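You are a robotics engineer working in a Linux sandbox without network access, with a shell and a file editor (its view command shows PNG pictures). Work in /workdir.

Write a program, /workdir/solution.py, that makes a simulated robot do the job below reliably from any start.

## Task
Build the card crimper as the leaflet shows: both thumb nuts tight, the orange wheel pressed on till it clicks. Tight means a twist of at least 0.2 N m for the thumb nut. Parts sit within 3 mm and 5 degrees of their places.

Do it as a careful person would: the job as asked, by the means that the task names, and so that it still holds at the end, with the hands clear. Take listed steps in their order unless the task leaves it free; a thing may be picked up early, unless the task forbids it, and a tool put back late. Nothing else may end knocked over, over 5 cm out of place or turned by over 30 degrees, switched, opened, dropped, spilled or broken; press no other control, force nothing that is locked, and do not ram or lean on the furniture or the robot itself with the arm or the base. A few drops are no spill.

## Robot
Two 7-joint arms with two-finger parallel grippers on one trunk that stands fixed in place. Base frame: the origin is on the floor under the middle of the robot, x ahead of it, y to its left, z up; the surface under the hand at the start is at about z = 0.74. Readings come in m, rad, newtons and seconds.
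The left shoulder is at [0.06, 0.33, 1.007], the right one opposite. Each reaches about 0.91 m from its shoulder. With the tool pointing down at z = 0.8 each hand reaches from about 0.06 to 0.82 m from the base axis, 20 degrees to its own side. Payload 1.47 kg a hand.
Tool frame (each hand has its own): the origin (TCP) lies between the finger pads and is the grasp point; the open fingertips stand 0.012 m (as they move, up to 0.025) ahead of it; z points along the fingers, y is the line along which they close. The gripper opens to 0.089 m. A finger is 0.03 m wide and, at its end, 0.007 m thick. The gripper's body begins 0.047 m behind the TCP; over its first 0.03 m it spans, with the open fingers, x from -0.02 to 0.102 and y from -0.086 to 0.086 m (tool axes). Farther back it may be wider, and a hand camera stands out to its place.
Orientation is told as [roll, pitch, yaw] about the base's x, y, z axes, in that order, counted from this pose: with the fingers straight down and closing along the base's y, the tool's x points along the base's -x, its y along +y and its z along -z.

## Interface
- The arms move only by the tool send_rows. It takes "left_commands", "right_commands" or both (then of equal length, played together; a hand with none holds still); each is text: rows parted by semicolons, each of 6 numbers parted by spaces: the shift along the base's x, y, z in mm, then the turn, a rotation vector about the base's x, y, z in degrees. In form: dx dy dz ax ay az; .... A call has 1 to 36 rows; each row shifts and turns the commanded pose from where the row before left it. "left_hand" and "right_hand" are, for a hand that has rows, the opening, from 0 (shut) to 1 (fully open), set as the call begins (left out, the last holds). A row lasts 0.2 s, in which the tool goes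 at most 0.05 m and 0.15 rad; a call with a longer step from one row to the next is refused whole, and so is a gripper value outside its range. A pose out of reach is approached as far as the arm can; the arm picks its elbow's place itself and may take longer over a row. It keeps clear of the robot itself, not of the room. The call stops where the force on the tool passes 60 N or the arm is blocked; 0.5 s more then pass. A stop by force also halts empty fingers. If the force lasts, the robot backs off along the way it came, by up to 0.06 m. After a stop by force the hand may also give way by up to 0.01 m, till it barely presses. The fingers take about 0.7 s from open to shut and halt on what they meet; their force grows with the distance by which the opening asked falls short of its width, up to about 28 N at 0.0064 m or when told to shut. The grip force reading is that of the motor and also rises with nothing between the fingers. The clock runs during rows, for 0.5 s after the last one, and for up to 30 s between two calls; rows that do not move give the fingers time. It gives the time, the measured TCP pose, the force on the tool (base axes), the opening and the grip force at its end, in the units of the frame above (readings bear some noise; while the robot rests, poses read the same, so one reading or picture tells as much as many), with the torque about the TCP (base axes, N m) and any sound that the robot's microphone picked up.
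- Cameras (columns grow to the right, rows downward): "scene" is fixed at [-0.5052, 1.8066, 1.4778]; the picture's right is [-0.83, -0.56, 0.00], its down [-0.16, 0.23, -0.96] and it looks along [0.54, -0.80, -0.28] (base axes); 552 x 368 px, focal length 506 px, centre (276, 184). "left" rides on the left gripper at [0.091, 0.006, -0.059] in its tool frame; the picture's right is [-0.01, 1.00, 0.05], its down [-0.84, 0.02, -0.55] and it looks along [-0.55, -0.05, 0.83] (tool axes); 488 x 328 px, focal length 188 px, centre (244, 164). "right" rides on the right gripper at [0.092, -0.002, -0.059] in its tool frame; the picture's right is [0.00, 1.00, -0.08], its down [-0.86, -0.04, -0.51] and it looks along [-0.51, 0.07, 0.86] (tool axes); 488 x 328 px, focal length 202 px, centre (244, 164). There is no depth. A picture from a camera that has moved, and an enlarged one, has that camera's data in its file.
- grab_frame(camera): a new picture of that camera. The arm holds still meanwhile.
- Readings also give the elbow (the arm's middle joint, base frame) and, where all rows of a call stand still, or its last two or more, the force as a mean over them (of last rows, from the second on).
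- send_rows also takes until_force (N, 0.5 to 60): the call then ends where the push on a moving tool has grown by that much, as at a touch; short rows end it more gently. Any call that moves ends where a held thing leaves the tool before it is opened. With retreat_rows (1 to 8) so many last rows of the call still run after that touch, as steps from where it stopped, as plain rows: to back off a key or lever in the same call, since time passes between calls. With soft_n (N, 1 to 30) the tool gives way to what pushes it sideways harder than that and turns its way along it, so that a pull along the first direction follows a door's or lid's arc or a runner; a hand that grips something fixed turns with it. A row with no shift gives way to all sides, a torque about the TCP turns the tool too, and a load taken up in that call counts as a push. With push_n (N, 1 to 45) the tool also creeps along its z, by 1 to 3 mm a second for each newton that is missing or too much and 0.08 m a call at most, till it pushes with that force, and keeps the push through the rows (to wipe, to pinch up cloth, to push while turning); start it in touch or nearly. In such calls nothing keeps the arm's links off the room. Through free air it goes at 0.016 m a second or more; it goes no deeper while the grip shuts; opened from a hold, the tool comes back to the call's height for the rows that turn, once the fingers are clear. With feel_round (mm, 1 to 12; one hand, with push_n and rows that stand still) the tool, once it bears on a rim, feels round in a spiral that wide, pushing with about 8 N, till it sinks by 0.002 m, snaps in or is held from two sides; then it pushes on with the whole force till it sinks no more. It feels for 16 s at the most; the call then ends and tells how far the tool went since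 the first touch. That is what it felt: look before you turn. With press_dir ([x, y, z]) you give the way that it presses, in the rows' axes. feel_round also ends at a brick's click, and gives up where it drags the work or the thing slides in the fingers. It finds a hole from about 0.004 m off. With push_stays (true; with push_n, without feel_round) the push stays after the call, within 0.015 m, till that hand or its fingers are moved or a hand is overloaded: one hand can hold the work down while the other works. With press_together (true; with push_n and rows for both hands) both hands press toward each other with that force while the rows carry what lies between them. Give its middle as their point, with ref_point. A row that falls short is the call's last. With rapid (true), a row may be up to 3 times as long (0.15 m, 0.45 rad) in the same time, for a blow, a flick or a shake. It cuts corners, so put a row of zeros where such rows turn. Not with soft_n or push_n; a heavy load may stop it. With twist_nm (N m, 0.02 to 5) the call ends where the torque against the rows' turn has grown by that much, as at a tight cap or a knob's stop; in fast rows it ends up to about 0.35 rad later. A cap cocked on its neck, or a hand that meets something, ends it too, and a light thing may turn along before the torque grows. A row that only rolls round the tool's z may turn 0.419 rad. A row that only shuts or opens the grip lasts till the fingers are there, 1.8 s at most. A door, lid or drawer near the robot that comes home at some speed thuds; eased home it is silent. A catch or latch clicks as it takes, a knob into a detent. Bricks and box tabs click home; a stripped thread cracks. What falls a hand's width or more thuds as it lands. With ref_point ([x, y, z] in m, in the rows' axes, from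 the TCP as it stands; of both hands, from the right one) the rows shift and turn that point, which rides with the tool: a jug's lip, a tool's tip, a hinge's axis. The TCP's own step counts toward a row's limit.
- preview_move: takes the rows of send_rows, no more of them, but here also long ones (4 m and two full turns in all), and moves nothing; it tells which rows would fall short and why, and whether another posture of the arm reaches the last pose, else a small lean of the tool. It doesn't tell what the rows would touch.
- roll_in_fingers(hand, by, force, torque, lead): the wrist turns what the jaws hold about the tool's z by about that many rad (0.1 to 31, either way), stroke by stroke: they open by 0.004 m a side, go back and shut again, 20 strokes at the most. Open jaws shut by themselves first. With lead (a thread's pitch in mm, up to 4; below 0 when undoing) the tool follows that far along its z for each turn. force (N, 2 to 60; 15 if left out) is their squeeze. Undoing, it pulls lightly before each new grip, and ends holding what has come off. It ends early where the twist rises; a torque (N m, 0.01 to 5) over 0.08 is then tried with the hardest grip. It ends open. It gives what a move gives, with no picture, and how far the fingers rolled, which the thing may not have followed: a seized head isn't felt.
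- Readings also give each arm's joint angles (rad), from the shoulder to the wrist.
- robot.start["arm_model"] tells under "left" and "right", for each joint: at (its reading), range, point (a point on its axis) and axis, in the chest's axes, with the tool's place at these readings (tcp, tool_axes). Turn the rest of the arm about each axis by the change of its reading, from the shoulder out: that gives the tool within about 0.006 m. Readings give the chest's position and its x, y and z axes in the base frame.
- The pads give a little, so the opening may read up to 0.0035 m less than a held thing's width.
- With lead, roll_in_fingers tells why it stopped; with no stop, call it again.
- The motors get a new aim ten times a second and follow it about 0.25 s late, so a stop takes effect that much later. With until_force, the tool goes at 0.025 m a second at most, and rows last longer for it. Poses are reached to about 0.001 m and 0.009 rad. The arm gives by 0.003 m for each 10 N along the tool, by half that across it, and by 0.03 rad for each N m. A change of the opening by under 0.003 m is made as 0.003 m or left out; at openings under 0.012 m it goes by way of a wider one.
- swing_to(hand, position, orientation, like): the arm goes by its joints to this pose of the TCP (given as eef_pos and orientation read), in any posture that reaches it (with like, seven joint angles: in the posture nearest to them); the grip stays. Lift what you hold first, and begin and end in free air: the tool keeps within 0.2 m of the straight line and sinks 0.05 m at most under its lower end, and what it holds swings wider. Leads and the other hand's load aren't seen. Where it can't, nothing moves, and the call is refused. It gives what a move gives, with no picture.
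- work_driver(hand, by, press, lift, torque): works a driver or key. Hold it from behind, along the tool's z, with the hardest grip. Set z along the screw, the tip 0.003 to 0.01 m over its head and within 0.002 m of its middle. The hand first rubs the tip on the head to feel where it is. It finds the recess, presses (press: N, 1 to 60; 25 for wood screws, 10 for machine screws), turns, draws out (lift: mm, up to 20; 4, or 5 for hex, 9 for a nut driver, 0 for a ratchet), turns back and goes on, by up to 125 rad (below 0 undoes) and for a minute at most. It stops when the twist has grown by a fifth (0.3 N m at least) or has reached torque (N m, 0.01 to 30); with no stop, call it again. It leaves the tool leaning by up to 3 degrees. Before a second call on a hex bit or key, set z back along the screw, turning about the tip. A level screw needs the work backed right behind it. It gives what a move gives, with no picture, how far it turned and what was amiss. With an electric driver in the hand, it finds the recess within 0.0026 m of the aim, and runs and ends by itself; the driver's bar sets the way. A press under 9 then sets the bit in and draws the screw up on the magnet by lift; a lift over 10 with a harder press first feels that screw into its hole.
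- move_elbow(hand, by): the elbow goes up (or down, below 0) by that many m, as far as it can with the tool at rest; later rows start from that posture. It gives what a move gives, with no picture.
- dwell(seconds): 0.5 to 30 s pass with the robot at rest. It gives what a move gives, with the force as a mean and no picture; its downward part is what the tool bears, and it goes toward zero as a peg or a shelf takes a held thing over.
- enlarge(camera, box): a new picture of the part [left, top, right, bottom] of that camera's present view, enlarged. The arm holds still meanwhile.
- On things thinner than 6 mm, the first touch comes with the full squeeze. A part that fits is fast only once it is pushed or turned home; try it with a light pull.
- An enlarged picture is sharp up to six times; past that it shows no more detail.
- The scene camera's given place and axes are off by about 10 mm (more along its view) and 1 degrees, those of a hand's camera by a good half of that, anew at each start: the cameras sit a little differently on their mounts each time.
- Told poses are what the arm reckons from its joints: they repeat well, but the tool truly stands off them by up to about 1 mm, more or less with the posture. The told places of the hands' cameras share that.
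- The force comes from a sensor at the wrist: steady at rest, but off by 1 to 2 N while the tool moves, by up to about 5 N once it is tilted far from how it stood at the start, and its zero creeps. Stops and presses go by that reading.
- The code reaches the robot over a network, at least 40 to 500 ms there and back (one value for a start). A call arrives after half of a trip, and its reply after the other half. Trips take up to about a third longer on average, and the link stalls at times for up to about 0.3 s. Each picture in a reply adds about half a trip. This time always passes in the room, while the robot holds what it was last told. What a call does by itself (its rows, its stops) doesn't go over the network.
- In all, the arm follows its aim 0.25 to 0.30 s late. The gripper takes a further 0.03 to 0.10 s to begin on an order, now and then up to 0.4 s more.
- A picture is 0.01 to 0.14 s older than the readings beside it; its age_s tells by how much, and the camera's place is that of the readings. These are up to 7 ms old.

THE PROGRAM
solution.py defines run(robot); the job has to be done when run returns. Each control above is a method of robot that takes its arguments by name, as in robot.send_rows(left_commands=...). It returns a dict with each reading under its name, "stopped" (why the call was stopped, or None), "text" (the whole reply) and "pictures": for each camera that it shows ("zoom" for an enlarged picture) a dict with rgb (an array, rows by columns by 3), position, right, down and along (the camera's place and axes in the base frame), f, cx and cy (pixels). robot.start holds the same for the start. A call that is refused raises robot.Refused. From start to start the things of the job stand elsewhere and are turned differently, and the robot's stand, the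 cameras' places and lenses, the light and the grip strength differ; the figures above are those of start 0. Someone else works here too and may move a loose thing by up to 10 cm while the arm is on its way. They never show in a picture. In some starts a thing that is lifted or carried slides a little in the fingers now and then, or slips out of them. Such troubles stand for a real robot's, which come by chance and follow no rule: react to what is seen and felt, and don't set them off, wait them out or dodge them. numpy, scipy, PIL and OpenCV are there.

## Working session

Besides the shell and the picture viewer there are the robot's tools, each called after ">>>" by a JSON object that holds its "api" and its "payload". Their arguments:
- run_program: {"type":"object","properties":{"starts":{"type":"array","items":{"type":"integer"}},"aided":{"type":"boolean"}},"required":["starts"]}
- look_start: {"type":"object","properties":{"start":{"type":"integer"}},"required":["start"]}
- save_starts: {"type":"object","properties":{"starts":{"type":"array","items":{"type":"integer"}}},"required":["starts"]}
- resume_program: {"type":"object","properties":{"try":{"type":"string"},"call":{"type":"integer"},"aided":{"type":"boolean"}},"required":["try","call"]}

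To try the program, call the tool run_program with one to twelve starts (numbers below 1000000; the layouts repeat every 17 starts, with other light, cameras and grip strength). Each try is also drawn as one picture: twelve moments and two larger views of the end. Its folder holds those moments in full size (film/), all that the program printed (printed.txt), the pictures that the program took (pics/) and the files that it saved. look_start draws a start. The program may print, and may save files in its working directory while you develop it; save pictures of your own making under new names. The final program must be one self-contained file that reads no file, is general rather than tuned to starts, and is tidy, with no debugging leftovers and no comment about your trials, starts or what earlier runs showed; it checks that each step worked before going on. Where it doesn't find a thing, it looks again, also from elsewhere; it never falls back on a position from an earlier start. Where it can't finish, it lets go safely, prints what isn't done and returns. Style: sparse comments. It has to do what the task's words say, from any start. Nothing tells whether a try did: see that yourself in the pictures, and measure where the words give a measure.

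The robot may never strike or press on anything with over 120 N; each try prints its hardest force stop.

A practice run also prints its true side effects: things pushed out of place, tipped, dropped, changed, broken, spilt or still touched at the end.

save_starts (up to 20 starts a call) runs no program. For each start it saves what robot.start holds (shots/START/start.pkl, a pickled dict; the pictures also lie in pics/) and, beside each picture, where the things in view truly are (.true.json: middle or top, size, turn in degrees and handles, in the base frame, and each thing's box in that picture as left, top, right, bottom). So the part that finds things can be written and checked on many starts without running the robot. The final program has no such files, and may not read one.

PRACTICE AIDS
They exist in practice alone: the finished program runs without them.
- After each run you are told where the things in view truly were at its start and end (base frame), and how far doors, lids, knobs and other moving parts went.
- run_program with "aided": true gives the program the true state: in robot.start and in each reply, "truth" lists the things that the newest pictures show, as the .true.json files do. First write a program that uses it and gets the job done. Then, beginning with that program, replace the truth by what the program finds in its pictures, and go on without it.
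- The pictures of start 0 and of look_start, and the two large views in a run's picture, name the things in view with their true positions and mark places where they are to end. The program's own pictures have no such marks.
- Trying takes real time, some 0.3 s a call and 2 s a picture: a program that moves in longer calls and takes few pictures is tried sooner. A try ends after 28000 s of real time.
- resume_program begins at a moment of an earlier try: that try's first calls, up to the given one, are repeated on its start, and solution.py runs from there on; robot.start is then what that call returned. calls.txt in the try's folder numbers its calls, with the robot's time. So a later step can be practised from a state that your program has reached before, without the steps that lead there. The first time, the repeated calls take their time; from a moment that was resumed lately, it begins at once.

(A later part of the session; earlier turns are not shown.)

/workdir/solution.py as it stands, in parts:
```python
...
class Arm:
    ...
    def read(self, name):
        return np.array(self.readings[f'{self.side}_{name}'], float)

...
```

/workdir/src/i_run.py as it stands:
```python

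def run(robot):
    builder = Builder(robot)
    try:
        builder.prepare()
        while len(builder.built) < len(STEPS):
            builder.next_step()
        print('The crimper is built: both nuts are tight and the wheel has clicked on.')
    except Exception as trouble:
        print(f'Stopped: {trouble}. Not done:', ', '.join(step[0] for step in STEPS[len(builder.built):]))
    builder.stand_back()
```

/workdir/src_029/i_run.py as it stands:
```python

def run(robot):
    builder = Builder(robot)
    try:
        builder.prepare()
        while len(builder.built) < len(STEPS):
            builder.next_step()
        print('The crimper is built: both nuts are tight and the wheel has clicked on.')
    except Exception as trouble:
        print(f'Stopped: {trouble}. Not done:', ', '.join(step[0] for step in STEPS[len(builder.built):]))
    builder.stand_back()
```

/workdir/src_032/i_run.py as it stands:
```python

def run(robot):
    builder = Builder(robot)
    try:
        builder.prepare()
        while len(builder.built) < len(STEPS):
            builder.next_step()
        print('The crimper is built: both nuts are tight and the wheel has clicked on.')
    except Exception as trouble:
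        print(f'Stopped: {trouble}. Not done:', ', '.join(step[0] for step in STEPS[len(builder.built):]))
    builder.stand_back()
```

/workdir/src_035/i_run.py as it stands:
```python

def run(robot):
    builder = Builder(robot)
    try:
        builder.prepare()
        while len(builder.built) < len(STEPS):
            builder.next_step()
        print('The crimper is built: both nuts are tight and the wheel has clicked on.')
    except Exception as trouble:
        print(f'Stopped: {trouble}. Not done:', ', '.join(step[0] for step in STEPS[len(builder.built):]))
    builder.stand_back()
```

View /tmp/m.png

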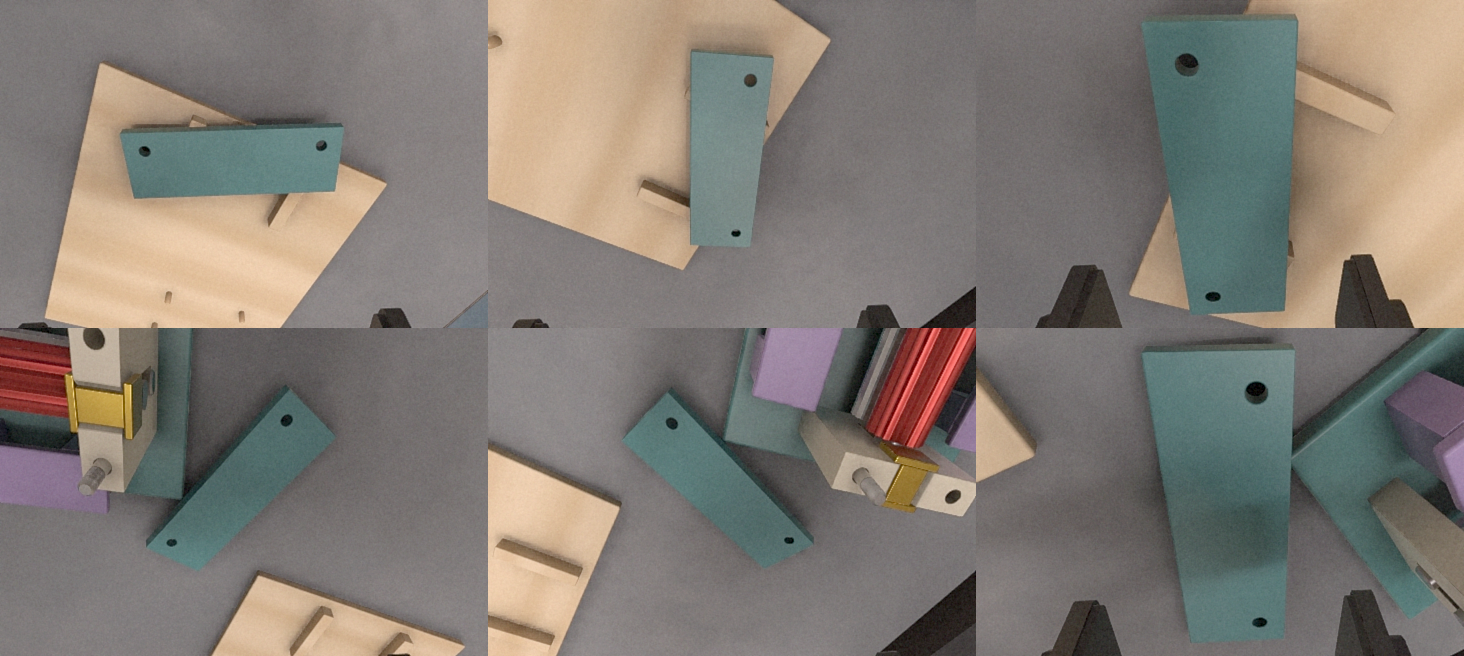

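```bash
cd /workdir && export OMP_NUM_THREADS=1 OPENBLAS_NUM_THREADS=1 && diff -r src src_035 && ./final.py && wc -l solution.py && python -c "import ast;ast.parse(open('solution.py').read())" && grep -n "print(\|open(\|pickle\|#" solution.py | head -80
```

```text
unused local lift self
unused local lower self
unused local sight_load self
1866 lines; longest 126
1865 solution.py
30:    print(f'Trouble: {trouble}.')
42:# ---------------------------------------------------------------- poses
104:# ---------------------------------------------------------------- shapes
216:# ---------------------------------------------------------------- the kit, at its middle size
217:# The crimper's x runs along the rollers toward the wheel, its y toward the rods, its z up from the table.
251:# Ways to lie, the usual ones first: the turn from upright, and the yaw after which the part looks the same.
272:# The leaflet's order: each part, its place, and how deep it goes from where it first engages.
299:# ---------------------------------------------------------------- the gripper
326:# ---------------------------------------------------------------- pictures
332:# Membership from r = log(red / green), b = log(blue / green) and g = log(green), all relative to the table's grey.
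527:# ---------------------------------------------------------------- finding things
777:# ---------------------------------------------------------------- arms
978:# ---------------------------------------------------------------- grasps
981:# Middle, closing axis, width, how far the fingertips may reach past the middle, and the cost of choosing it.
1042:# ---------------------------------------------------------------- the workbench
1372:# ---------------------------------------------------------------- fetching and fitting
1862:        print('The crimper is built: both nuts are tight and the wheel has clicked on.')
1864:        print(f'Stopped: {trouble}. Not done:', ', '.join(step[0] for step in STEPS[len(builder.built):]))
```

>>> {"api": "run_program", "payload": {"starts": [287,288,289,290,291,292,293,294,295,296,297]}}

```text
start 287: the program ran to its end; ended at 1187 s after 488 calls; force stops 0; side effects: none; picture: runs/037_start287/film.png
truly, at the start (base frame, m): crimper base middle [0.62, -0.026, 0.798], turned 176.0 degrees; slotted cheek middle [0.739, 0.316, 0.79], turned -137.0 degrees; bearing block middle [0.581, -0.195, 0.758], turned 132.0 degrees; feed table middle [0.676, 0.097, 0.761], turned 159.0 degrees; slotted cheek middle [0.731, 0.209, 0.79], turned 82.0 degrees; bearing block middle [0.752, -0.186, 0.758], turned -57.0 degrees; feed table middle [0.672, 0.298, 0.767], turned -96.0 degrees; long drive roller middle [0.751, -0.301, 0.767], turned -1.0 degrees; red roller middle [0.682, -0.292, 0.767], turned 179.0 degrees; top bar middle [0.591, 0.257, 0.762], turned 84.0 degrees; thumb nut middle [0.541, -0.185, 0.754], turned 38.0 degrees; thumb nut middle [0.695, -0.19, 0.754], turned 96.0 degrees;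 hand wheel middle [0.565, -0.364, 0.759], turned 75.0 degrees; peg board middle [0.67, 0.241, 0.747], turned -94.0 degrees; roller board middle [0.662, -0.291, 0.752], turned -91.0 degrees
truly, at the end (base frame, m): crimper base middle [0.429, -0.003, 0.798], turned -82.0 degrees; slotted cheek middle [0.437, -0.061, 0.793], turned -82.0 degrees; bearing block middle [0.42, 0.055, 0.824], turned 98.0 degrees; feed table middle [0.484, 0.005, 0.77], turned -82.0 degrees; slotted cheek middle [0.42, 0.055, 0.793], turned -82.0 degrees; bearing block middle [0.437, -0.061, 0.824], turned 98.0 degrees; feed table middle [0.373, -0.011, 0.77], turned -82.0 degrees; long drive roller middle [0.429, -0.011, 0.778], turned 8.0 degrees; red roller middle [0.428, -0.003, 0.806], turned -172.0 degrees; top bar middle [0.44, -0.001, 0.842], turned -81.0 degrees; thumb nut middle [0.46, -0.058, 0.855], turned 74.0 degrees; hand wheel middle [0.44, -0.085, 0.778], turned -172.0 degrees; green tea towel middle [0.618, -0.554, 0.756], its own corners [[0.504, -0.595, 0.747], [0.582, -0.513, 0.737], [0.692, -0.531, 0.737], [0.674, -0.688, 0.737]], 31% lying open
The crimper is built: both nuts are tight and the wheel has clicked on.

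start 288: the program ran to its end; ended at 1292 s after 484 calls; force stops 0; side effects: none; picture: runs/037_start288/film.png
truly, at the start (base frame, m): crimper base middle [0.543, 0.042, 0.807], turned 14.0 degrees; slotted cheek middle [0.669, 0.361, 0.799], turned 63.0 degrees; bearing block middle [0.559, -0.131, 0.77], turned 170.0 degrees; feed table middle [0.651, 0.235, 0.778], turned -79.0 degrees; slotted cheek middle [0.689, 0.287, 0.799], turned -177.0 degrees; bearing block middle [0.555, -0.184, 0.77], turned 134.0 degrees; feed table middle [0.73, 0.203, 0.775], turned -66.0 degrees; long drive roller middle [0.689, -0.229, 0.778], turned 4.0 degrees; red roller middle [0.626, -0.225, 0.778], turned -176.0 degrees; top bar middle [0.538, 0.266, 0.774], turned -75.0 degrees; thumb nut middle [0.685, -0.13, 0.766], turned 3.0 degrees; thumb nut middle [0.74, -0.128, 0.758], turned -161.0 degrees; hand wheel middle [0.561, -0.344, 0.762], turned 78.0 degrees; peg board middle [0.618, 0.287, 0.76], turned -75.0 degrees; roller board middle [0.607, -0.226, 0.765], turned -86.0 degrees
truly, at the end (base frame, m): crimper base middle [0.393, 0.023, 0.807], turned -79.0 degrees; slotted cheek middle [0.383, 0.075, 0.802], turned -79.0 degrees; bearing block middle [0.403, -0.03, 0.83], turned 100.0 degrees; feed table middle [0.342, 0.013, 0.781], turned -79.0 degrees; slotted cheek middle [0.403, -0.03, 0.802], turned 101.0 degrees; bearing block middle [0.383, 0.075, 0.83], turned 101.0 degrees; feed table middle [0.443, 0.033, 0.781], turned -79.0 degrees; long drive roller middle [0.394, 0.015, 0.788], turned 11.0 degrees; red roller middle [0.393, 0.022, 0.813], turned 11.0 degrees; top bar middle [0.404, 0.024, 0.847], turned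 -79.0 degrees; thumb nut middle [0.404, 0.079, 0.859], turned -10.0 degrees; thumb nut middle [0.424, -0.026, 0.859], turned 8.0 degrees; hand wheel middle [0.407, -0.052, 0.788], turned -169.0 degrees; green tea towel middle [0.585, -0.479, 0.77], its own corners [[0.472, -0.519, 0.761], [0.55, -0.436, 0.75], [0.66, -0.456, 0.75], [0.64, -0.613, 0.751]], 31% lying open; peg board middle [0.618, 0.287, 0.76], turned -75.0 degrees; roller board middle [0.607, -0.227, 0.765], turned -86.0 degrees
The crimper is built: both nuts are tight and the wheel has clicked on.

start 289: the program ran to its end; ended at 1335 s after 557 calls; force stops 0; side effects: none; picture: runs/037_start289/film.png
truly, at the start (base frame, m): crimper base middle [0.645, 0.112, 0.802], turned 105.0 degrees; slotted cheek middle [0.677, 0.425, 0.794], turned -118.0 degrees; bearing block middle [0.727, -0.254, 0.762], turned 95.0 degrees; feed table middle [0.674, 0.227, 0.763], turned -166.0 degrees; slotted cheek middle [0.692, 0.342, 0.794], turned 52.0 degrees; bearing block middle [0.595, -0.071, 0.762], turned 3.0 degrees; feed table middle [0.599, 0.379, 0.771], turned 100.0 degrees; long drive roller middle [0.755, -0.161, 0.771], turned 10.0 degrees; red roller middle [0.687, -0.164, 0.771], turned -170.0 degrees; top bar middle [0.536, 0.338, 0.766], turned 128.0 degrees; thumb nut middle [0.566, -0.111, 0.759], turned 96.0 degrees; thumb nut middle [0.579, -0.265, 0.759], turned 4.0 degrees; hand wheel middle [0.603, -0.198, 0.763], turned 60.0 degrees; peg board middle [0.611, 0.354, 0.751], turned -83.0 degrees
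truly, at the end (base frame, m): crimper base middle [0.452, 0.117, 0.802], turned -82.0 degrees; slotted cheek middle [0.444, 0.174, 0.797], turned -83.0 degrees; bearing block middle [0.459, 0.06, 0.828], turned -83.0 degrees; feed table middle [0.507, 0.124, 0.774], turned -82.0 degrees; slotted cheek middle [0.459, 0.059, 0.797], turned 98.0 degrees; bearing block middle [0.444, 0.174, 0.828], turned 97.0 degrees; feed table middle [0.396, 0.11, 0.774], turned -82.0 degrees; long drive roller middle [0.453, 0.109, 0.782], turned -172.0 degrees; red roller middle [0.451, 0.118, 0.809], turned 8.0 degrees; top bar middle [0.463, 0.119, 0.845], turned -83.0 degrees; thumb nut middle [0.482, 0.063, 0.858], turned 133.0 degrees; thumb nut middle [0.467, 0.177, 0.858], turned 38.0 degrees; hand wheel middle [0.462, 0.036, 0.782], turned -172.0 degrees; peg board middle [0.611, 0.354, 0.751], turned -83.0 degrees; green tea towel middle [0.666, -0.406, 0.76], its own corners [[0.559, -0.46, 0.751], [0.626, -0.368, 0.741], [0.738, -0.374, 0.741], [0.738, -0.532, 0.741]], 31% lying open
Trouble: the nut was not gripped.
Trouble: the nut is not where it was.
The crimper is built: both nuts are tight and the wheel has clicked on.

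start 290: the program ran to its end; ended at 1241 s after 487 calls; force stops 0; side effects: none; picture: runs/037_start290/film.png
truly, at the start (base frame, m): crimper base middle [0.658, 0.017, 0.803], turned -1.0 degrees; slotted cheek middle [0.733, 0.338, 0.794], turned 19.0 degrees; bearing block middle [0.611, -0.163, 0.753], turned 158.0 degrees; feed table middle [0.692, 0.163, 0.772], turned 39.0 degrees; slotted cheek middle [0.75, 0.266, 0.794], turned 103.0 degrees; bearing block middle [0.73, -0.382, 0.763], turned 128.0 degrees; feed table middle [0.635, 0.32, 0.772], turned 107.0 degrees; long drive roller middle [0.815, -0.252, 0.771], turned 18.0 degrees; red roller middle [0.748, -0.265, 0.771], turned -162.0 degrees; top bar middle [0.593, 0.224, 0.767], turned 151.0 degrees; thumb nut middle [0.86, -0.147, 0.75], turned -23.0 degrees; thumb nut middle [0.682, -0.23, 0.759], turned 151.0 degrees; hand wheel middle [0.659, -0.348, 0.763], turned 63.0 degrees; peg board middle [0.676, 0.259, 0.752], turned -77.0 degrees
truly, at the end (base frame, m): crimper base middle [0.465, 0.003, 0.803], turned -79.0 degrees; slotted cheek middle [0.454, 0.059, 0.798], turned -79.0 degrees; feed table middle [0.519, 0.014, 0.775], turned -79.0 degrees; slotted cheek middle [0.477, -0.054, 0.798], turned 101.0 degrees; bearing block middle [0.477, -0.054, 0.829], turned 101.0 degrees; feed table middle [0.41, -0.009, 0.775], turned 102.0 degrees; long drive roller middle [0.467, -0.006, 0.783], turned -169.0 degrees; red roller middle [0.465, 0.002, 0.81], turned -169.0 degrees; top bar middle [0.476, 0.005, 0.846], turned -79.0 degrees; thumb nut middle [0.499, -0.049, 0.859], turned -162.0 degrees; thumb nut middle [0.476, 0.064, 0.859], turned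 1.0 degrees; hand wheel middle [0.481, -0.079, 0.783], turned -169.0 degrees
The crimper is built: both nuts are tight and the wheel has clicked on.

start 291: the program ran to its end; ended at 1208 s after 491 calls; force stops 0; side effects: none; picture: runs/037_start291/film.png
truly, at the start (base frame, m): crimper base middle [0.563, -0.048, 0.805], turned -48.0 degrees; slotted cheek middle [0.694, 0.263, 0.796], turned 148.0 degrees; bearing block middle [0.518, -0.318, 0.764], turned 71.0 degrees; feed table middle [0.63, 0.135, 0.773], turned 137.0 degrees; slotted cheek middle [0.68, 0.177, 0.796], turned 77.0 degrees; bearing block middle [0.57, -0.22, 0.764], turned 114.0 degrees; feed table middle [0.578, 0.235, 0.773], turned 83.0 degrees; long drive roller middle [0.68, -0.306, 0.773], turned 14.0 degrees; red roller middle [0.61, -0.315, 0.773], turned -166.0 degrees; top bar middle [0.511, 0.225, 0.768], turned 80.0 degrees; thumb nut middle [0.656, -0.187, 0.76], turned -91.0 degrees; thumb nut middle [0.496, -0.269, 0.76], turned -57.0 degrees; hand wheel middle [0.558, -0.421, 0.765], turned -71.0 degrees; peg board middle [0.609, 0.205, 0.753], turned -103.0 degrees; roller board middle [0.59, -0.32, 0.758], turned -76.0 degrees
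truly, at the end (base frame, m): crimper base middle [0.385, -0.054, 0.805], turned -78.0 degrees; slotted cheek middle [0.397, -0.112, 0.799], turned 102.0 degrees; feed table middle [0.441, -0.042, 0.776], turned 102.0 degrees; slotted cheek middle [0.374, 0.004, 0.799], turned 102.0 degrees; bearing block middle [0.397, -0.112, 0.831], turned 102.0 degrees; feed table middle [0.33, -0.066, 0.776], turned 102.0 degrees; long drive roller middle [0.387, -0.062, 0.784], turned 12.0 degrees; red roller middle [0.385, -0.055, 0.812], turned 12.0 degrees; top bar middle [0.397, -0.052, 0.848], turned -78.0 degrees; thumb nut middle [0.42, -0.107, 0.862], turned -154.0 degrees; thumb nut middle [0.396, 0.009, 0.862], turned -104.0 degrees; hand wheel middle [0.402, -0.136, 0.784], turned 12.0 degrees; green tea towel middle [0.553, -0.567, 0.762], its own corners [[0.44, -0.609, 0.755], [0.518, -0.525, 0.742], [0.629, -0.545, 0.742], [0.608, -0.701, 0.743]], 31% lying open; roller board middle [0.59, -0.32, 0.758], turned -76.0 degrees; peg board middle [0.609, 0.205, 0.753], turned -103.0 degrees
The crimper is built: both nuts are tight and the wheel has clicked on.

start 292: the program ran to its end; ended at 1323 s after 485 calls; force stops 0; side effects: none; picture: runs/037_start292/film.png
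truly, at the start (base frame, m): crimper base middle [0.599, -0.08, 0.798], turned -21.0 degrees; slotted cheek middle [0.682, 0.23, 0.79], turned 115.0 degrees; bearing block middle [0.511, -0.303, 0.759], turned -159.0 degrees; feed table middle [0.689, 0.071, 0.764], turned 99.0 degrees; slotted cheek middle [0.673, 0.169, 0.79], turned 144.0 degrees; bearing block middle [0.736, -0.437, 0.75], turned 102.0 degrees; feed table middle [0.587, 0.209, 0.767], turned -88.0 degrees; long drive roller middle [0.724, -0.298, 0.767], turned 26.0 degrees; red roller middle [0.661, -0.32, 0.767], turned -154.0 degrees; top bar middle [0.509, 0.222, 0.763], turned 75.0 degrees; thumb nut middle [0.593, -0.343, 0.756], turned 86.0 degrees; thumb nut middle [0.634, -0.223, 0.756], turned -91.0 degrees; hand wheel middle [0.634, -0.422, 0.76], turned -119.0 degrees; peg board middle [0.599, 0.187, 0.748], turned -103.0 degrees; roller board middle [0.644, -0.328, 0.754], turned -64.0 degrees
truly, at the end (base frame, m): crimper base middle [0.403, -0.082, 0.798], turned -78.0 degrees; slotted cheek middle [0.415, -0.137, 0.793], turned 103.0 degrees; feed table middle [0.456, -0.07, 0.771], turned 102.0 degrees; slotted cheek middle [0.391, -0.027, 0.793], turned 103.0 degrees; feed table middle [0.35, -0.094, 0.771], turned -78.0 degrees; long drive roller middle [0.405, -0.089, 0.778], turned 13.0 degrees; red roller middle [0.403, -0.081, 0.805], turned -167.0 degrees; top bar middle [0.414, -0.08, 0.839], turned -77.0 degrees; thumb nut middle [0.413, -0.023, 0.852], turned -88.0 degrees; thumb nut middle [0.437, -0.132, 0.852], turned 83.0 degrees; hand wheel middle [0.421, -0.159, 0.778], turned 13.0 degrees; peg board middle [0.599, 0.187, 0.748], turned -103.0 degrees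; roller board middle [0.643, -0.328, 0.754], turned -64.0 degrees; green tea towel middle [0.634, -0.599, 0.758], its own corners [[0.523, -0.646, 0.749], [0.596, -0.559, 0.739], [0.707, -0.572, 0.739], [0.697, -0.729, 0.739]], 31% lying open
The crimper is built: both nuts are tight and the wheel has clicked on.

start 293: the program ran to its end; ended at 1296 s after 519 calls; force stops 0; side effects: none; picture: runs/037_start293/film.png
truly, at the start (base frame, m): crimper base middle [0.591, -0.012, 0.798], turned -96.0 degrees; slotted cheek middle [0.761, 0.319, 0.79], turned -95.0 degrees; bearing block middle [0.738, -0.184, 0.757], turned 87.0 degrees; feed table middle [0.68, 0.172, 0.766], turned 151.0 degrees; slotted cheek middle [0.757, 0.237, 0.79], turned -131.0 degrees; bearing block middle [0.667, -0.196, 0.757], turned -25.0 degrees; feed table middle [0.817, 0.36, 0.762], turned 176.0 degrees; long drive roller middle [0.784, -0.292, 0.766], turned 0.0 degrees; red roller middle [0.715, -0.283, 0.766], turned 180.0 degrees; top bar middle [0.581, 0.256, 0.762], turned -126.0 degrees; thumb nut middle [0.579, -0.177, 0.754], turned -62.0 degrees; thumb nut middle [0.639, -0.303, 0.754], turned -80.0 degrees; hand wheel middle [0.654, -0.374, 0.758], turned 17.0 degrees; peg board middle [0.68, 0.251, 0.747], turned -101.0 degrees; green tea towel middle [0.64, -0.528, 0.755], its own corners [[0.527, -0.571, 0.747], [0.603, -0.487, 0.736], [0.714, -0.503, 0.736], [0.698, -0.66, 0.737]], 31% lying open
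truly, at the end (base frame, m): crimper base middle [0.403, -0.032, 0.798], turned -83.0 degrees; slotted cheek middle [0.41, -0.09, 0.793], turned 96.0 degrees; bearing block middle [0.411, -0.09, 0.824], turned 96.0 degrees; feed table middle [0.347, -0.038, 0.77], turned 97.0 degrees; slotted cheek middle [0.396, 0.027, 0.793], turned 97.0 degrees; bearing block middle [0.397, 0.027, 0.824], turned -83.0 degrees; feed table middle [0.459, -0.025, 0.77], turned 97.0 degrees; long drive roller middle [0.404, -0.039, 0.778], turned -173.0 degrees; red roller middle [0.404, -0.031, 0.805], turned -173.0 degrees; top bar middle [0.414, -0.031, 0.842], turned -83.0 degrees; thumb nut middle [0.419, 0.029, 0.855], turned -167.0 degrees; thumb nut middle [0.433, -0.087, 0.855], turned -179.0 degrees; hand wheel middle [0.414, -0.114, 0.778], turned 7.0 degrees; green tea towel middle [0.64, -0.528, 0.755], its own corners [[0.527, -0.571, 0.747], [0.603, -0.487, 0.736], [0.714, -0.503, 0.736], [0.698, -0.66, 0.737]], 31% lying open
Trouble: the wheel is not where it was.
The crimper is built: both nuts are tight and the wheel has clicked on.

start 294: the program ran to its end; ended at 1396 s after 593 calls; force stops 0; side effects: none; picture: runs/037_start294/film.png
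truly, at the start (base frame, m): crimper base middle [0.615, -0.014, 0.793], turned 100.0 degrees; slotted cheek middle [0.765, 0.295, 0.785], turned -21.0 degrees; bearing block middle [0.634, -0.188, 0.753], turned -8.0 degrees; feed table middle [0.81, 0.154, 0.762], turned -121.0 degrees; slotted cheek middle [0.763, 0.224, 0.785], turned 86.0 degrees; bearing block middle [0.686, -0.187, 0.753], turned 116.0 degrees; feed table middle [0.677, 0.301, 0.762], turned 87.0 degrees; long drive roller middle [0.762, -0.292, 0.762], turned -1.0 degrees; red roller middle [0.694, -0.282, 0.762], turned 179.0 degrees; top bar middle [0.605, 0.257, 0.758], turned -65.0 degrees; thumb nut middle [0.667, -0.373, 0.75], turned 162.0 degrees; thumb nut middle [0.613, -0.147, 0.74], turned 56.0 degrees; hand wheel middle [0.593, -0.364, 0.754], turned 179.0 degrees; roller board middle [0.674, -0.281, 0.748], turned -91.0 degrees; green tea towel middle [0.605, -0.518, 0.752], its own corners [[0.489, -0.551, 0.743], [0.573, -0.474, 0.732], [0.682, -0.5, 0.732], [0.651, -0.656, 0.733]], 31% lying open; peg board middle [0.702, 0.248, 0.743], turned -91.0 degrees
truly, at the end (base frame, m): crimper base middle [0.422, -0.003, 0.793], turned -81.0 degrees; slotted cheek middle [0.43, -0.06, 0.788], turned 99.0 degrees; bearing block middle [0.413, 0.054, 0.819], turned 99.0 degrees; feed table middle [0.477, 0.005, 0.765], turned -82.0 degrees; slotted cheek middle [0.412, 0.054, 0.788], turned -81.0 degrees; bearing block middle [0.43, -0.06, 0.819], turned -81.0 degrees; feed table middle [0.367, -0.011, 0.765], turned 98.0 degrees; long drive roller middle [0.422, -0.011, 0.773], turned 9.0 degrees; red roller middle [0.421, -0.002, 0.8], turned 9.0 degrees; top bar middle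 [0.432, -0.001, 0.836], turned -81.0 degrees; thumb nut middle [0.453, -0.056, 0.849], turned -82.0 degrees; thumb nut middle [0.436, 0.057, 0.849], turned 84.0 degrees; hand wheel middle [0.434, -0.084, 0.773], turned 27.0 degrees; green tea towel middle [0.605, -0.518, 0.752], its own corners [[0.489, -0.551, 0.743], [0.573, -0.474, 0.732], [0.682, -0.5, 0.732], [0.651, -0.656, 0.733]], 31% lying open
Trouble: the block slipped out of the fingers.
Trouble: the block slipped out of the fingers.
Trouble: the block is not at its place.
The crimper is built: both nuts are tight and the wheel has clicked on.

start 295: the program ran to its end; ended at 1241 s after 494 calls; force stops 0; side effects: none; picture: runs/037_start295/film.png
truly, at the start (base frame, m): crimper base middle [0.52, -0.042, 0.788], turned -87.0 degrees; slotted cheek middle [0.629, 0.319, 0.781], turned 129.0 degrees; bearing block middle [0.549, -0.183, 0.743], turned 20.0 degrees; feed table middle [0.633, 0.129, 0.756], turned 146.0 degrees; slotted cheek middle [0.632, 0.241, 0.781], turned -165.0 degrees; bearing block middle [0.501, -0.353, 0.743], turned 89.0 degrees; feed table middle [0.566, 0.284, 0.76], turned 105.0 degrees; long drive roller middle [0.727, -0.284, 0.759], turned 15.0 degrees; red roller middle [0.664, -0.293, 0.759], turned -165.0 degrees; top bar middle [0.472, 0.237, 0.755], turned 120.0 degrees; thumb nut middle [0.578, -0.232, 0.748], turned 105.0 degrees; thumb nut middle [0.525, -0.234, 0.748], turned -49.0 degrees; hand wheel middle [0.603, -0.371, 0.752], turned 19.0 degrees; roller board middle [0.646, -0.298, 0.746], turned -75.0 degrees; peg board middle [0.566, 0.255, 0.741], turned -85.0 degrees
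truly, at the end (base frame, m): crimper base middle [0.39, -0.023, 0.788], turned -78.0 degrees; slotted cheek middle [0.379, 0.029, 0.784], turned 102.0 degrees; bearing block middle [0.401, -0.075, 0.812], turned 102.0 degrees; feed table middle [0.44, -0.013, 0.763], turned 102.0 degrees; slotted cheek middle [0.401, -0.075, 0.784], turned 102.0 degrees; feed table middle [0.34, -0.035, 0.763], turned 103.0 degrees; long drive roller middle [0.392, -0.03, 0.77], turned 12.0 degrees; red roller middle [0.39, -0.023, 0.795], turned 12.0 degrees; top bar middle [0.401, -0.021, 0.828], turned -78.0 degrees; thumb nut middle [0.422, -0.071, 0.84], turned -159.0 degrees; thumb nut middle [0.399, 0.033, 0.84], turned 62.0 degrees; hand wheel middle [0.405, -0.097, 0.77], turned -168.0 degrees; peg board middle [0.566, 0.255, 0.741], turned -85.0 degrees; green tea towel middle [0.606, -0.548, 0.751], its own corners [[0.496, -0.599, 0.742], [0.566, -0.51, 0.732], [0.678, -0.519, 0.732], [0.673, -0.677, 0.733]], 31% lying open; roller board middle [0.645, -0.298, 0.746], turned -75.0 degrees
The crimper is built: both nuts are tight and the wheel has clicked on.

start 296: the program ran to its end; ended at 1272 s after 511 calls; force stops 0; side effects: none; picture: runs/037_start296/film.png
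truly, at the start (base frame, m): crimper base middle [0.618, -0.045, 0.8], turned -100.0 degrees; slotted cheek middle [0.744, 0.281, 0.792], turned 179.0 degrees; bearing block middle [0.731, -0.225, 0.763], turned -46.0 degrees; feed table middle [0.674, 0.078, 0.763], turned 1.0 degrees; slotted cheek middle [0.751, 0.214, 0.792], turned -37.0 degrees; bearing block middle [0.533, -0.384, 0.753], turned -83.0 degrees; feed table middle [0.649, 0.28, 0.771], turned -78.0 degrees; long drive roller middle [0.747, -0.329, 0.771], turned 8.0 degrees; red roller middle [0.685, -0.33, 0.771], turned -172.0 degrees; top bar middle [0.602, 0.207, 0.767], turned 114.0 degrees; thumb nut middle [0.543, -0.229, 0.752], turned -85.0 degrees; thumb nut middle [0.68, -0.449, 0.752], turned 99.0 degrees; hand wheel middle [0.636, -0.406, 0.764], turned -137.0 degrees; roller board middle [0.667, -0.333, 0.758], turned -82.0 degrees
truly, at the end (base frame, m): crimper base middle [0.42, -0.061, 0.8], turned -82.0 degrees; slotted cheek middle [0.413, -0.009, 0.795], turned -81.0 degrees; bearing block middle [0.413, -0.009, 0.823], turned -81.0 degrees; feed table middle [0.47, -0.054, 0.774], turned -82.0 degrees; slotted cheek middle [0.428, -0.113, 0.795], turned -82.0 degrees; bearing block middle [0.428, -0.113, 0.823], turned 98.0 degrees; feed table middle [0.37, -0.068, 0.774], turned -82.0 degrees; long drive roller middle [0.422, -0.068, 0.782], turned 8.0 degrees; red roller middle [0.421, -0.062, 0.806], turned 8.0 degrees; top bar middle [0.431, -0.06, 0.839], turned -82.0 degrees; thumb nut middle [0.433, -0.006, 0.85], turned 20.0 degrees; thumb nut middle [0.449, -0.11, 0.85], turned -144.0 degrees; hand wheel middle [0.431, -0.135, 0.782], turned -174.0 degrees
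The crimper is built: both nuts are tight and the wheel has clicked on.

start 297: the program ran to its end; ended at 1596 s after 626 calls; force stops 0; side effects: none; picture: runs/037_start297/film.png
truly, at the start (base frame, m): crimper base middle [0.691, -0.097, 0.795], turned -178.0 degrees; slotted cheek middle [0.722, 0.279, 0.787], turned -152.0 degrees; bearing block middle [0.682, -0.232, 0.746], turned 155.0 degrees; feed table middle [0.614, 0.145, 0.766], turned -142.0 degrees; slotted cheek middle [0.711, 0.199, 0.787], turned 118.0 degrees; bearing block middle [0.758, -0.484, 0.746], turned -19.0 degrees; feed table middle [0.609, 0.261, 0.766], turned -110.0 degrees; long drive roller middle [0.829, -0.321, 0.765], turned 20.0 degrees; red roller middle [0.765, -0.336, 0.765], turned -160.0 degrees; top bar middle [0.537, 0.239, 0.761], turned 71.0 degrees; thumb nut middle [0.634, -0.285, 0.754], turned -75.0 degrees; thumb nut middle [0.648, -0.355, 0.754], turned -125.0 degrees; hand wheel middle [0.704, -0.421, 0.758], turned -106.0 degrees; peg board middle [0.643, 0.219, 0.747], turned -98.0 degrees
truly, at the end (base frame, m): crimper base middle [0.469, -0.079, 0.795], turned -82.0 degrees; slotted cheek middle [0.476, -0.133, 0.79], turned -82.0 degrees; bearing block middle [0.461, -0.024, 0.82], turned -82.0 degrees; feed table middle [0.521, -0.072, 0.769], turned -82.0 degrees; slotted cheek middle [0.461, -0.024, 0.79], turned -82.0 degrees; bearing block middle [0.476, -0.134, 0.82], turned 99.0 degrees; feed table middle [0.416, -0.086, 0.769], turned -82.0 degrees; long drive roller middle [0.469, -0.087, 0.776], turned -172.0 degrees; red roller middle [0.468, -0.079, 0.802], turned 8.0 degrees; top bar middle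 [0.479, -0.077, 0.836], turned -82.0 degrees; thumb nut middle [0.483, -0.021, 0.849], turned 68.0 degrees; thumb nut middle [0.498, -0.13, 0.849], turned 23.0 degrees; hand wheel middle [0.479, -0.157, 0.776], turned -172.0 degrees; peg board middle [0.643, 0.219, 0.747], turned -98.0 degrees
Trouble: the block slipped out of the fingers.
Trouble: the top bar slipped out of the fingers.
The crimper is built: both nuts are tight and the wheel has clicked on.
```

View /workdir/runs/037_start292/film.png

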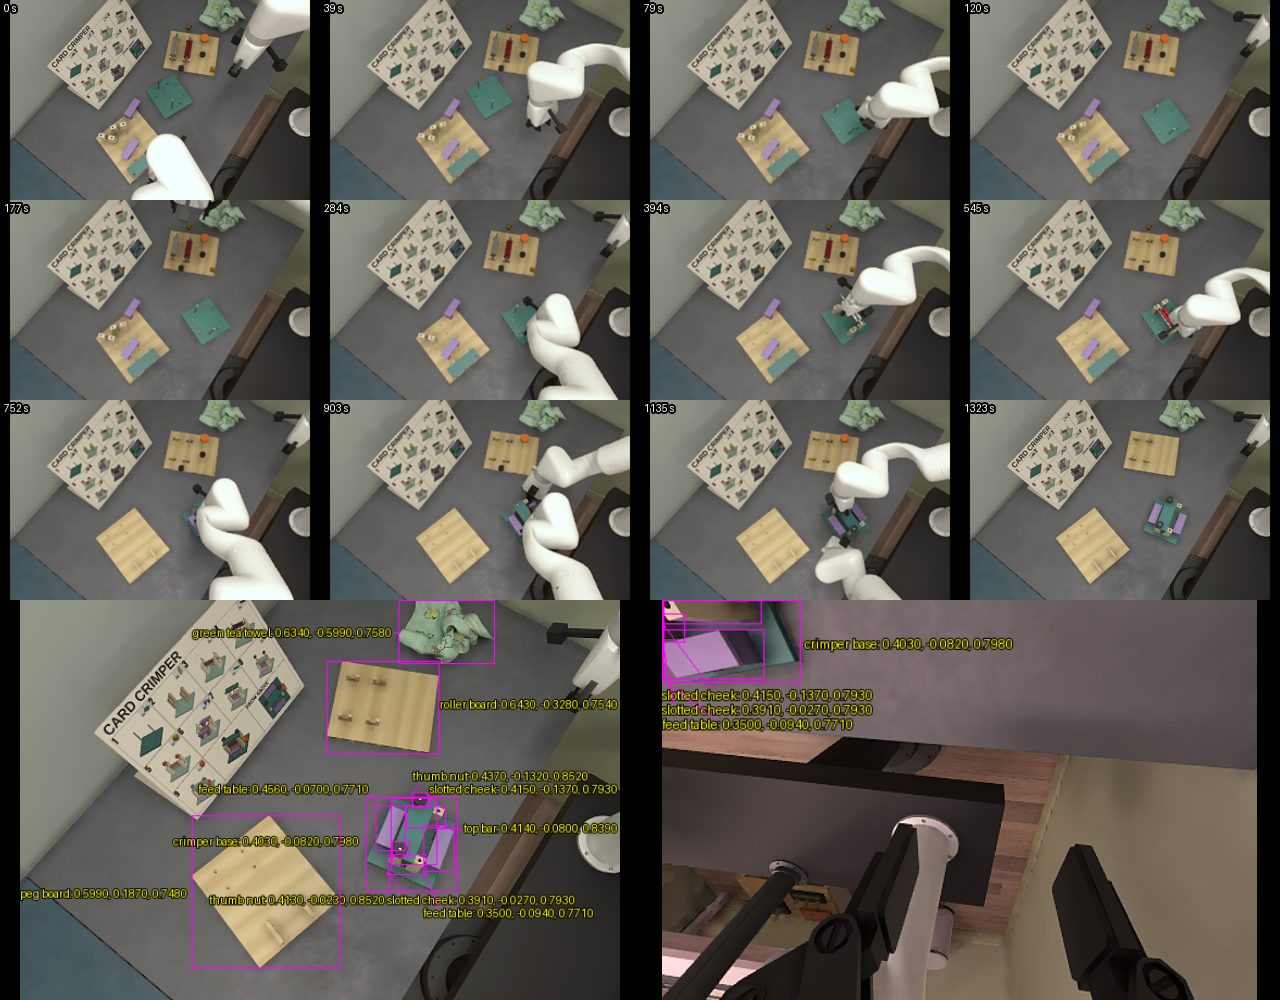

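```bash
cd /workdir && ls runs/037_start292 runs/037_start292/film | head -50 && sed -n 1,330p solution.py
```

```text
runs/037_start292:
calls.txt
film
film.png
pics
printed.txt
solution.py

runs/037_start292/film:
00_0s.png
01_39s.png
02_79s.png
03_120s.png
04_177s.png
05_284s.png
06_394s.png
07_545s.png
08_752s.png
09_903s.png
10_1135s.png
11_1323s.png
"""Builds the card crimper. Lengths are in mm, angles in degrees, poses are 4x4 matrices."""
import itertools
import re
from contextlib import suppress

import cv2
import numpy as np
from scipy import ndimage
from scipy.spatial import ConvexHull
from scipy.spatial.transform import Rotation

norm = np.linalg.norm
X, Y, Z = np.eye(3)
FAR = 12.0


class Failed(Exception):
    """A step did not work."""


class Lost(Failed):
    """A part is not where it was thought to be."""


class Refused(Failed):
    """The robot did not take a call."""


def report(trouble):
    print(f'Trouble: {trouble}.')


def persist(action, *arguments, times=3):
    for _ in range(times - 1):
        try:
            return action(*arguments)
        except Failed as trouble:
            report(trouble)
    return action(*arguments)


# ---------------------------------------------------------------- poses

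def shift(x=0.0, y=0.0, z=0.0):
    T = np.eye(4)
    T[:3, 3] = x, y, z
    return T


def turn(vector):
    T = np.eye(4)
    T[:3, :3] = cv2.Rodrigues(np.radians(np.asarray(vector, float)))[0]
    return T


def rotvec(T):
    return Rotation.from_matrix(T[:3, :3]).as_rotvec(degrees=True)


def inv(T):
    return np.linalg.inv(T)


def apply(T, points):
    return np.asarray(points, float) @ T[:3, :3].T + T[:3, 3]


def unit(v):
    return v / np.maximum(norm(v, axis=-1, keepdims=True), 1e-12)


def frame(origin, z, y):
    """Pose with exactly this z axis and nearly this y axis."""
    T = shift(*origin)
    z = unit(np.asarray(z, float))
    x = unit(np.cross(y, z))
    T[:3, :3] = np.c_[x, np.cross(z, x), z]
    return T


def nudged(T, step):
    """T shifted by step[:3] and turned about its own origin by step[3:6], in the outer axes."""
    out = turn(step[3:6]) @ T
    out[:3, 3] = T[:3, 3] + step[:3]
    return out


def between(A, B):
    return np.r_[B[:3, 3] - A[:3, 3], rotvec(B @ inv(A))]


def heading(v):
    return np.degrees(np.arctan2(v[1], v[0]))


def angle(a, b):
    return np.degrees(np.arccos(np.clip(unit(a) @ unit(b), -1, 1)))


def wrap(a):
    return (a + 180) % 360 - 180


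# ---------------------------------------------------------------- shapes

class Convex:
    """Convex hull of some points, with its planes and creases."""

    def __init__(self, points):
        self.points = np.asarray(points, float)
        hull = ConvexHull(self.points)
        normals = hull.equations[:, :3]
        self.planes = hull.equations[np.unique(hull.equations.round(5) + 0.0, axis=0, return_index=True)[1]]
        self.facets = self.points[hull.simplices], normals
        creases = {}
        for i, k in itertools.product(range(len(normals)), range(3)):
            j = hull.neighbors[i, k]
            if normals[i] @ normals[j] < 0.9999:
                creases[tuple(sorted(np.delete(hull.simplices[i], k)))] = normals[i], normals[j]
        self.creases = [(self.points[a], self.points[b], *creases[a, b]) for a, b in sorted(creases)]

    def heights(self, points):
        """How far outside each plane each point lies."""
        return self.planes[:, :3] @ points.reshape(-1, 3).T + self.planes[:, 3:]

    def hides(self, points, eye, margin):
        start = self.heights(points) - margin
        slope = self.heights(eye) - margin - start
        t = -start / np.where(abs(slope) < 1e-9, 1e-9, slope)
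        entering = slope <= -1e-9
        return np.where(entering, t, 0).max(0, initial=0) < np.where(entering, 1, t).min(0, initial=1)


def box(x, y, z):
    spans = [s if np.ndim(s) else (-s, s) for s in (x, y, z)]
    return np.array(list(itertools.product(*spans)), float)


def lathe(profile, x=0.0, y=0.0, sides=24, along_x=False):
    """Points of a turned body; the profile lists (radius, height)."""
    a = np.arange(sides) * 2 * np.pi / sides
    points = np.vstack([np.c_[x + r * np.cos(a), y + r * np.sin(a), np.full(sides, h)] for r, h in profile])
    return points[:, [2, 0, 1]] if along_x else points


class Shape:
    """A union of convex pieces, with points along its edges and over its skin."""

    def __init__(self, pieces, holes=(), scale=1.0, step=2.0):
        self.pieces = [Convex(p * scale) for p in pieces]
        rows = []
        for index, piece in enumerate(self.pieces):
            for a, b, n1, n2 in piece.creases:
                count = max(1, int(norm(b - a) / scale / step + 0.437))
                rows += [np.r_[a + (b - a) * (k + 0.5) / count, unit(b - a), n1, n2, index] for k in range(count)]
        rows = np.array(rows)
        p, n1, n2 = rows[:, :3], rows[:, 6:9], rows[:, 9:12]
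        seam = self.distance(p + 0.05 * (n1 + n2)) < 0
        for a, b in ((n1, n2), (n2, n1)):
            onward = unit(b - a * (a * b).sum(1, keepdims=True))
            seam |= self.distance(p + 0.2 * onward - 0.01 * a) < 0
        rows = list(rows[~seam])
        for x, y, z, radius, up in holes:
            for a in np.arange(16) * np.pi / 8:
                c, s = np.cos(a), np.sin(a)
                rows.append(np.r_[scale * np.array([x + radius * c, y + radius * s, z]), -s, c, 0, up * Z, up * Z, -1])
        rows = np.array(rows)
        self.edge, self.tangent, self.n1, self.n2 = (rows[:, k:k + 3] for k in (0, 3, 6, 9))
        self.owner = rows[:, 12].astype(int)
        self.sharp = ((self.n1 * self.n2).sum(1) < 0.8) | (self.owner < 0)
        self.corners = np.vstack([piece.points for piece in self.pieces])
        self.low, self.high = self.corners.min(0), self.corners.max(0)
        self.middle = (self.low + self.high) / 2
        self.radius = norm(self.high - self.middle)
        self.skin, self.skin_normal = self.scatter(400)

    def scatter(self, count):
        triangles, normals = (np.vstack([piece.facets[k] for piece in self.pieces]) for k in (0, 1))
        area = norm(np.cross(triangles[:, 1] - triangles[:, 0], triangles[:, 2] - triangles[:, 0]), axis=1)
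        chosen = np.searchsorted(np.cumsum(area), (np.arange(count) + 0.5) / count * area.sum())
        mix = np.random.default_rng(0).dirichlet(np.ones(3), count)
        points = np.einsum('ij,ijk->ik', mix, triangles[chosen])
        outer = self.distance(points + 0.1 * normals[chosen]) > 0
        return points[outer], normals[chosen][outer]

    def distance(self, points):
        return np.min([piece.heights(points).max(0) for piece in self.pieces], axis=0)

    def nearest(self, points):
        points = points[np.all((points > self.low - FAR) & (points < self.high + FAR), axis=1)]
        return self.distance(points).min() if len(points) else FAR

    def hides(self, points, eye, margin=-0.03):
        return np.any([piece.hides(points, eye, margin) for piece in self.pieces], axis=0)

    def edges_seen(self, eye):
        f1, f2 = (((eye - self.edge) * n).sum(1) > 0 for n in (self.n1, self.n2))
        index = np.flatnonzero((f1 != f2) | (f1 & self.sharp))
        return index[~self.hides(self.edge[index], eye)]


def clearance(bodies, others):
    """The least distance, up to FAR, between two lists of (shape, pose)."""
    least = FAR
    for (a, A), (b, B) in itertools.product(bodies, others):
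        if norm(apply(A, a.middle) - apply(B, b.middle)) < a.radius + b.radius + FAR:
            T = inv(A) @ B
            least = min(least, a.nearest(apply(T, b.edge)), b.nearest(apply(inv(T), a.edge)))
    return least


def corners(bodies):
    return np.vstack([apply(pose, shape.corners) for shape, pose in bodies])


# ---------------------------------------------------------------- the kit, at its middle size
# The crimper's x runs along the rollers toward the wheel, its y toward the rods, its z up from the table.

SIDES = (-1, 1)
PINS = [(55 * a, -22, 28) for a in SIDES] + [(30 * a, 53 * b, 24) for a in SIDES for b in SIDES]


def axle(radius, start, end):
    return lathe([(radius, start), (radius, end)], along_x=True)


def prong(side):
    return np.vstack([box(8, (6.4 * side, 32 * side), (0, 81)), box(8, (8.4 * side, 32 * side), (1, 84))])


ROLLER = [axle(13.5, -43, 43), axle(7.9, -46.2, 46.2), axle(5.95, -66, 66)]
PIECES = {
    'base': [box(79.1, 74.1, (0.5, 11.7))]
            + [lathe([(2.85, 12), (2.85, 117), (2.05, 118)], 55 * a, 22) for a in SIDES]
            + [lathe([(2.85, 12), (2.85, top - 2.5), (1.6, top)], x, y, 16) for x, y, top in PINS],
    'cheek': [box(8, 6.4, (0, 22)), prong(-1), prong(1)],
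    'drive roller': ROLLER + [axle(3.95, 0, 82)],
    'red roller': ROLLER,
    'block': [box(8.45, 6, (0, 23.5))] + [box((8.45 * a, 11.25 * a), 9.9, (3.3, 23.5)) for a in SIDES],
    'feed table': [box(43.9, 15.9, (34.6, 40.3))] + [box((21 * a, 39 * a), 15.9, (0, 34.6)) for a in SIDES],
    'top bar': [box(68, 23, (0, 8))],
    'nut': [lathe([(14, 6), (14, 17)], sides=12), lathe([(8, 0), (8, 6)], sides=16)],
    'wheel': [lathe([(21, 8), (21, 22), (18, 25)], sides=16), lathe([(11, 0), (11, 8)], sides=16)],
    'board': [box(105, 120, (0, 9))],
    'cradles': [box((51 * a, 59 * a), 15, (-21, 1)) for a in SIDES],
}
LEAFLET = Shape([np.vstack([box((8, 220), 218, 0), box((199, 220), 218, (262, 270))])], step=8.0)
PAINT = {'top bar': 'teal', 'feed table': 'purple', 'cheek': 'cream', 'red roller': 'red', 'wheel': 'orange',
         'drive roller': 'steel', 'block': 'brass bronze copper', 'nut': 'black bronze brass', 'board': 'wood',
         'base': 'teal', 'leaflet': 'paper', 'towel': 'mint'}
# Ways to lie, the usual ones first: the turn from upright, and the yaw after which the part looks the same.
ON_SIDE, ON_END = ((90, 0, 0), 360), ((0, 90, 0), 360)
UPRIGHT, UPSIDE_DOWN, ROUND, ROUND_FLIPPED = (((a, 0, 0), period) for period in (180, 1) for a in (0, 180))
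RESTS = {
    'top bar': ([((0, 0, 0), 360)], []),
    'feed table': ([UPRIGHT, ((0, 9, 0), 360), ((20, 0, 0), 360), ON_SIDE, UPSIDE_DOWN], [ON_END]),
    'cheek': ([UPRIGHT], [ON_END, ON_SIDE, UPSIDE_DOWN]),
    'red roller': ([UPRIGHT], []),
    'wheel': ([ROUND, ROUND_FLIPPED], [ON_SIDE]),
    'drive roller': ([((0, 0, 0), 360)], []),
    'block': ([UPRIGHT, ON_SIDE, ON_END, UPSIDE_DOWN], []),
    'nut': ([ROUND, ROUND_FLIPPED], [ON_SIDE]),
    'board': ([UPRIGHT], []),
}
AXES = {'drive roller': X, 'red roller': X, 'nut': Z, 'wheel': Z}
PERCHES = {'drive roller': (0, 9, 17.5), 'red roller': (0, 9, 17.5), 'top bar': (0, 9, 21), 'board': (0,)}
HOLES = {
    'cheek': [(0, 22 * a, z, 3.25, up) for a in SIDES for z, up in ((84, 1), (0, -1))],
    'top bar': [(55 * a, 11, z, 3.2, up) for a in SIDES for z, up in ((8, 1), (0, -1))],
    'nut': [(0, 0, 17, 3.25, 1), (0, 0, 0, 3.25, -1)],
}
# The leaflet's order: each part, its place, and how deep it goes from where it first engages.
STEPS = ([('cheek', shift(55 * a, 0, 12), 106) for a in SIDES]
         + [('drive roller', shift(z=40), 62), ('red roller', shift(z=66.3), 36)]
         + [('block', shift(55 * a, 0, 72), 24) for a in SIDES]
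         + [('feed table', shift(0, 53 * a, 12), 12) for a in SIDES]
         + [('top bar', shift(0, 11, 96), 22)]
         + [('nut', shift(55 * a, 22, 104), 14) for a in SIDES]
         + [('wheel', shift(66.5, 0, 40) @ turn(90 * Y), 15)])


class Thing:
    def __init__(self, kind, shape, pose, score=0.0):
        self.kind, self.shape, self.pose, self.score = kind, shape, pose, score

    def __iter__(self):
        return iter((self.shape, self.pose))

    @property
    def middle(self):
        return apply(self.pose, self.shape.middle)


def kit_shapes(scale):
    return {kind: Shape(pieces, HOLES.get(kind, ()), scale, max(1.0, np.ptp(pieces[0], axis=0).max() / 50))
            for kind, pieces in PIECES.items()}


# ---------------------------------------------------------------- the gripper

def slab(x, y, z, corner):
    return np.vstack([box(x - corner, y, z), box(x, y, (z[0] + corner, z[1] - corner))])


FINGERTIP = [slab(15.8, (2, 7), (-39, 0), 1.4), slab(14.55, (0.05, 2), (-38, -0.4), 1.7), box(5.4, (7, 14.7), (-39, -8))]
PAD = Shape(FINGERTIP, step=1.0)
FINGER = Shape(FINGERTIP + [np.vstack([box(12, (4, 19), (-50, -38)), box(12, (6, 41), (-85, -62))])], step=3.0)
PALM = Shape([np.vstack([box(20, 48, (-77, -47)), box(38, 50, (-150, -100))]), box((-57, -30), 18, (-125, -85)),
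              box((80, 112), 16, (-84, -47)), np.vstack([box((90, 100), 5, (-80, -70)), box((30, 40), 5, (-135, -120))]),
              lathe([(42, -290), (42, -150)], sides=12)], step=8.0)


def tip(gap):
    """How far the fingertips stand ahead of the TCP."""
    return np.sqrt(55 ** 2 - (gap / 2 - 9) ** 2) - 31.1


def finger_poses(gap):
    return [turn(a * Z) @ shift(0, gap / 2, tip(gap)) for a in (0, 180)]


def gripper(tool, gap):
    return [(PALM, tool)] + [(FINGER, tool @ pose) for pose in finger_poses(gap)]


# ---------------------------------------------------------------- pictures

def span(value, low, high, blur=0.04):
    return np.clip(0.5 + np.minimum(value - low, high - value) / (2 * blur), 0, 1)
```

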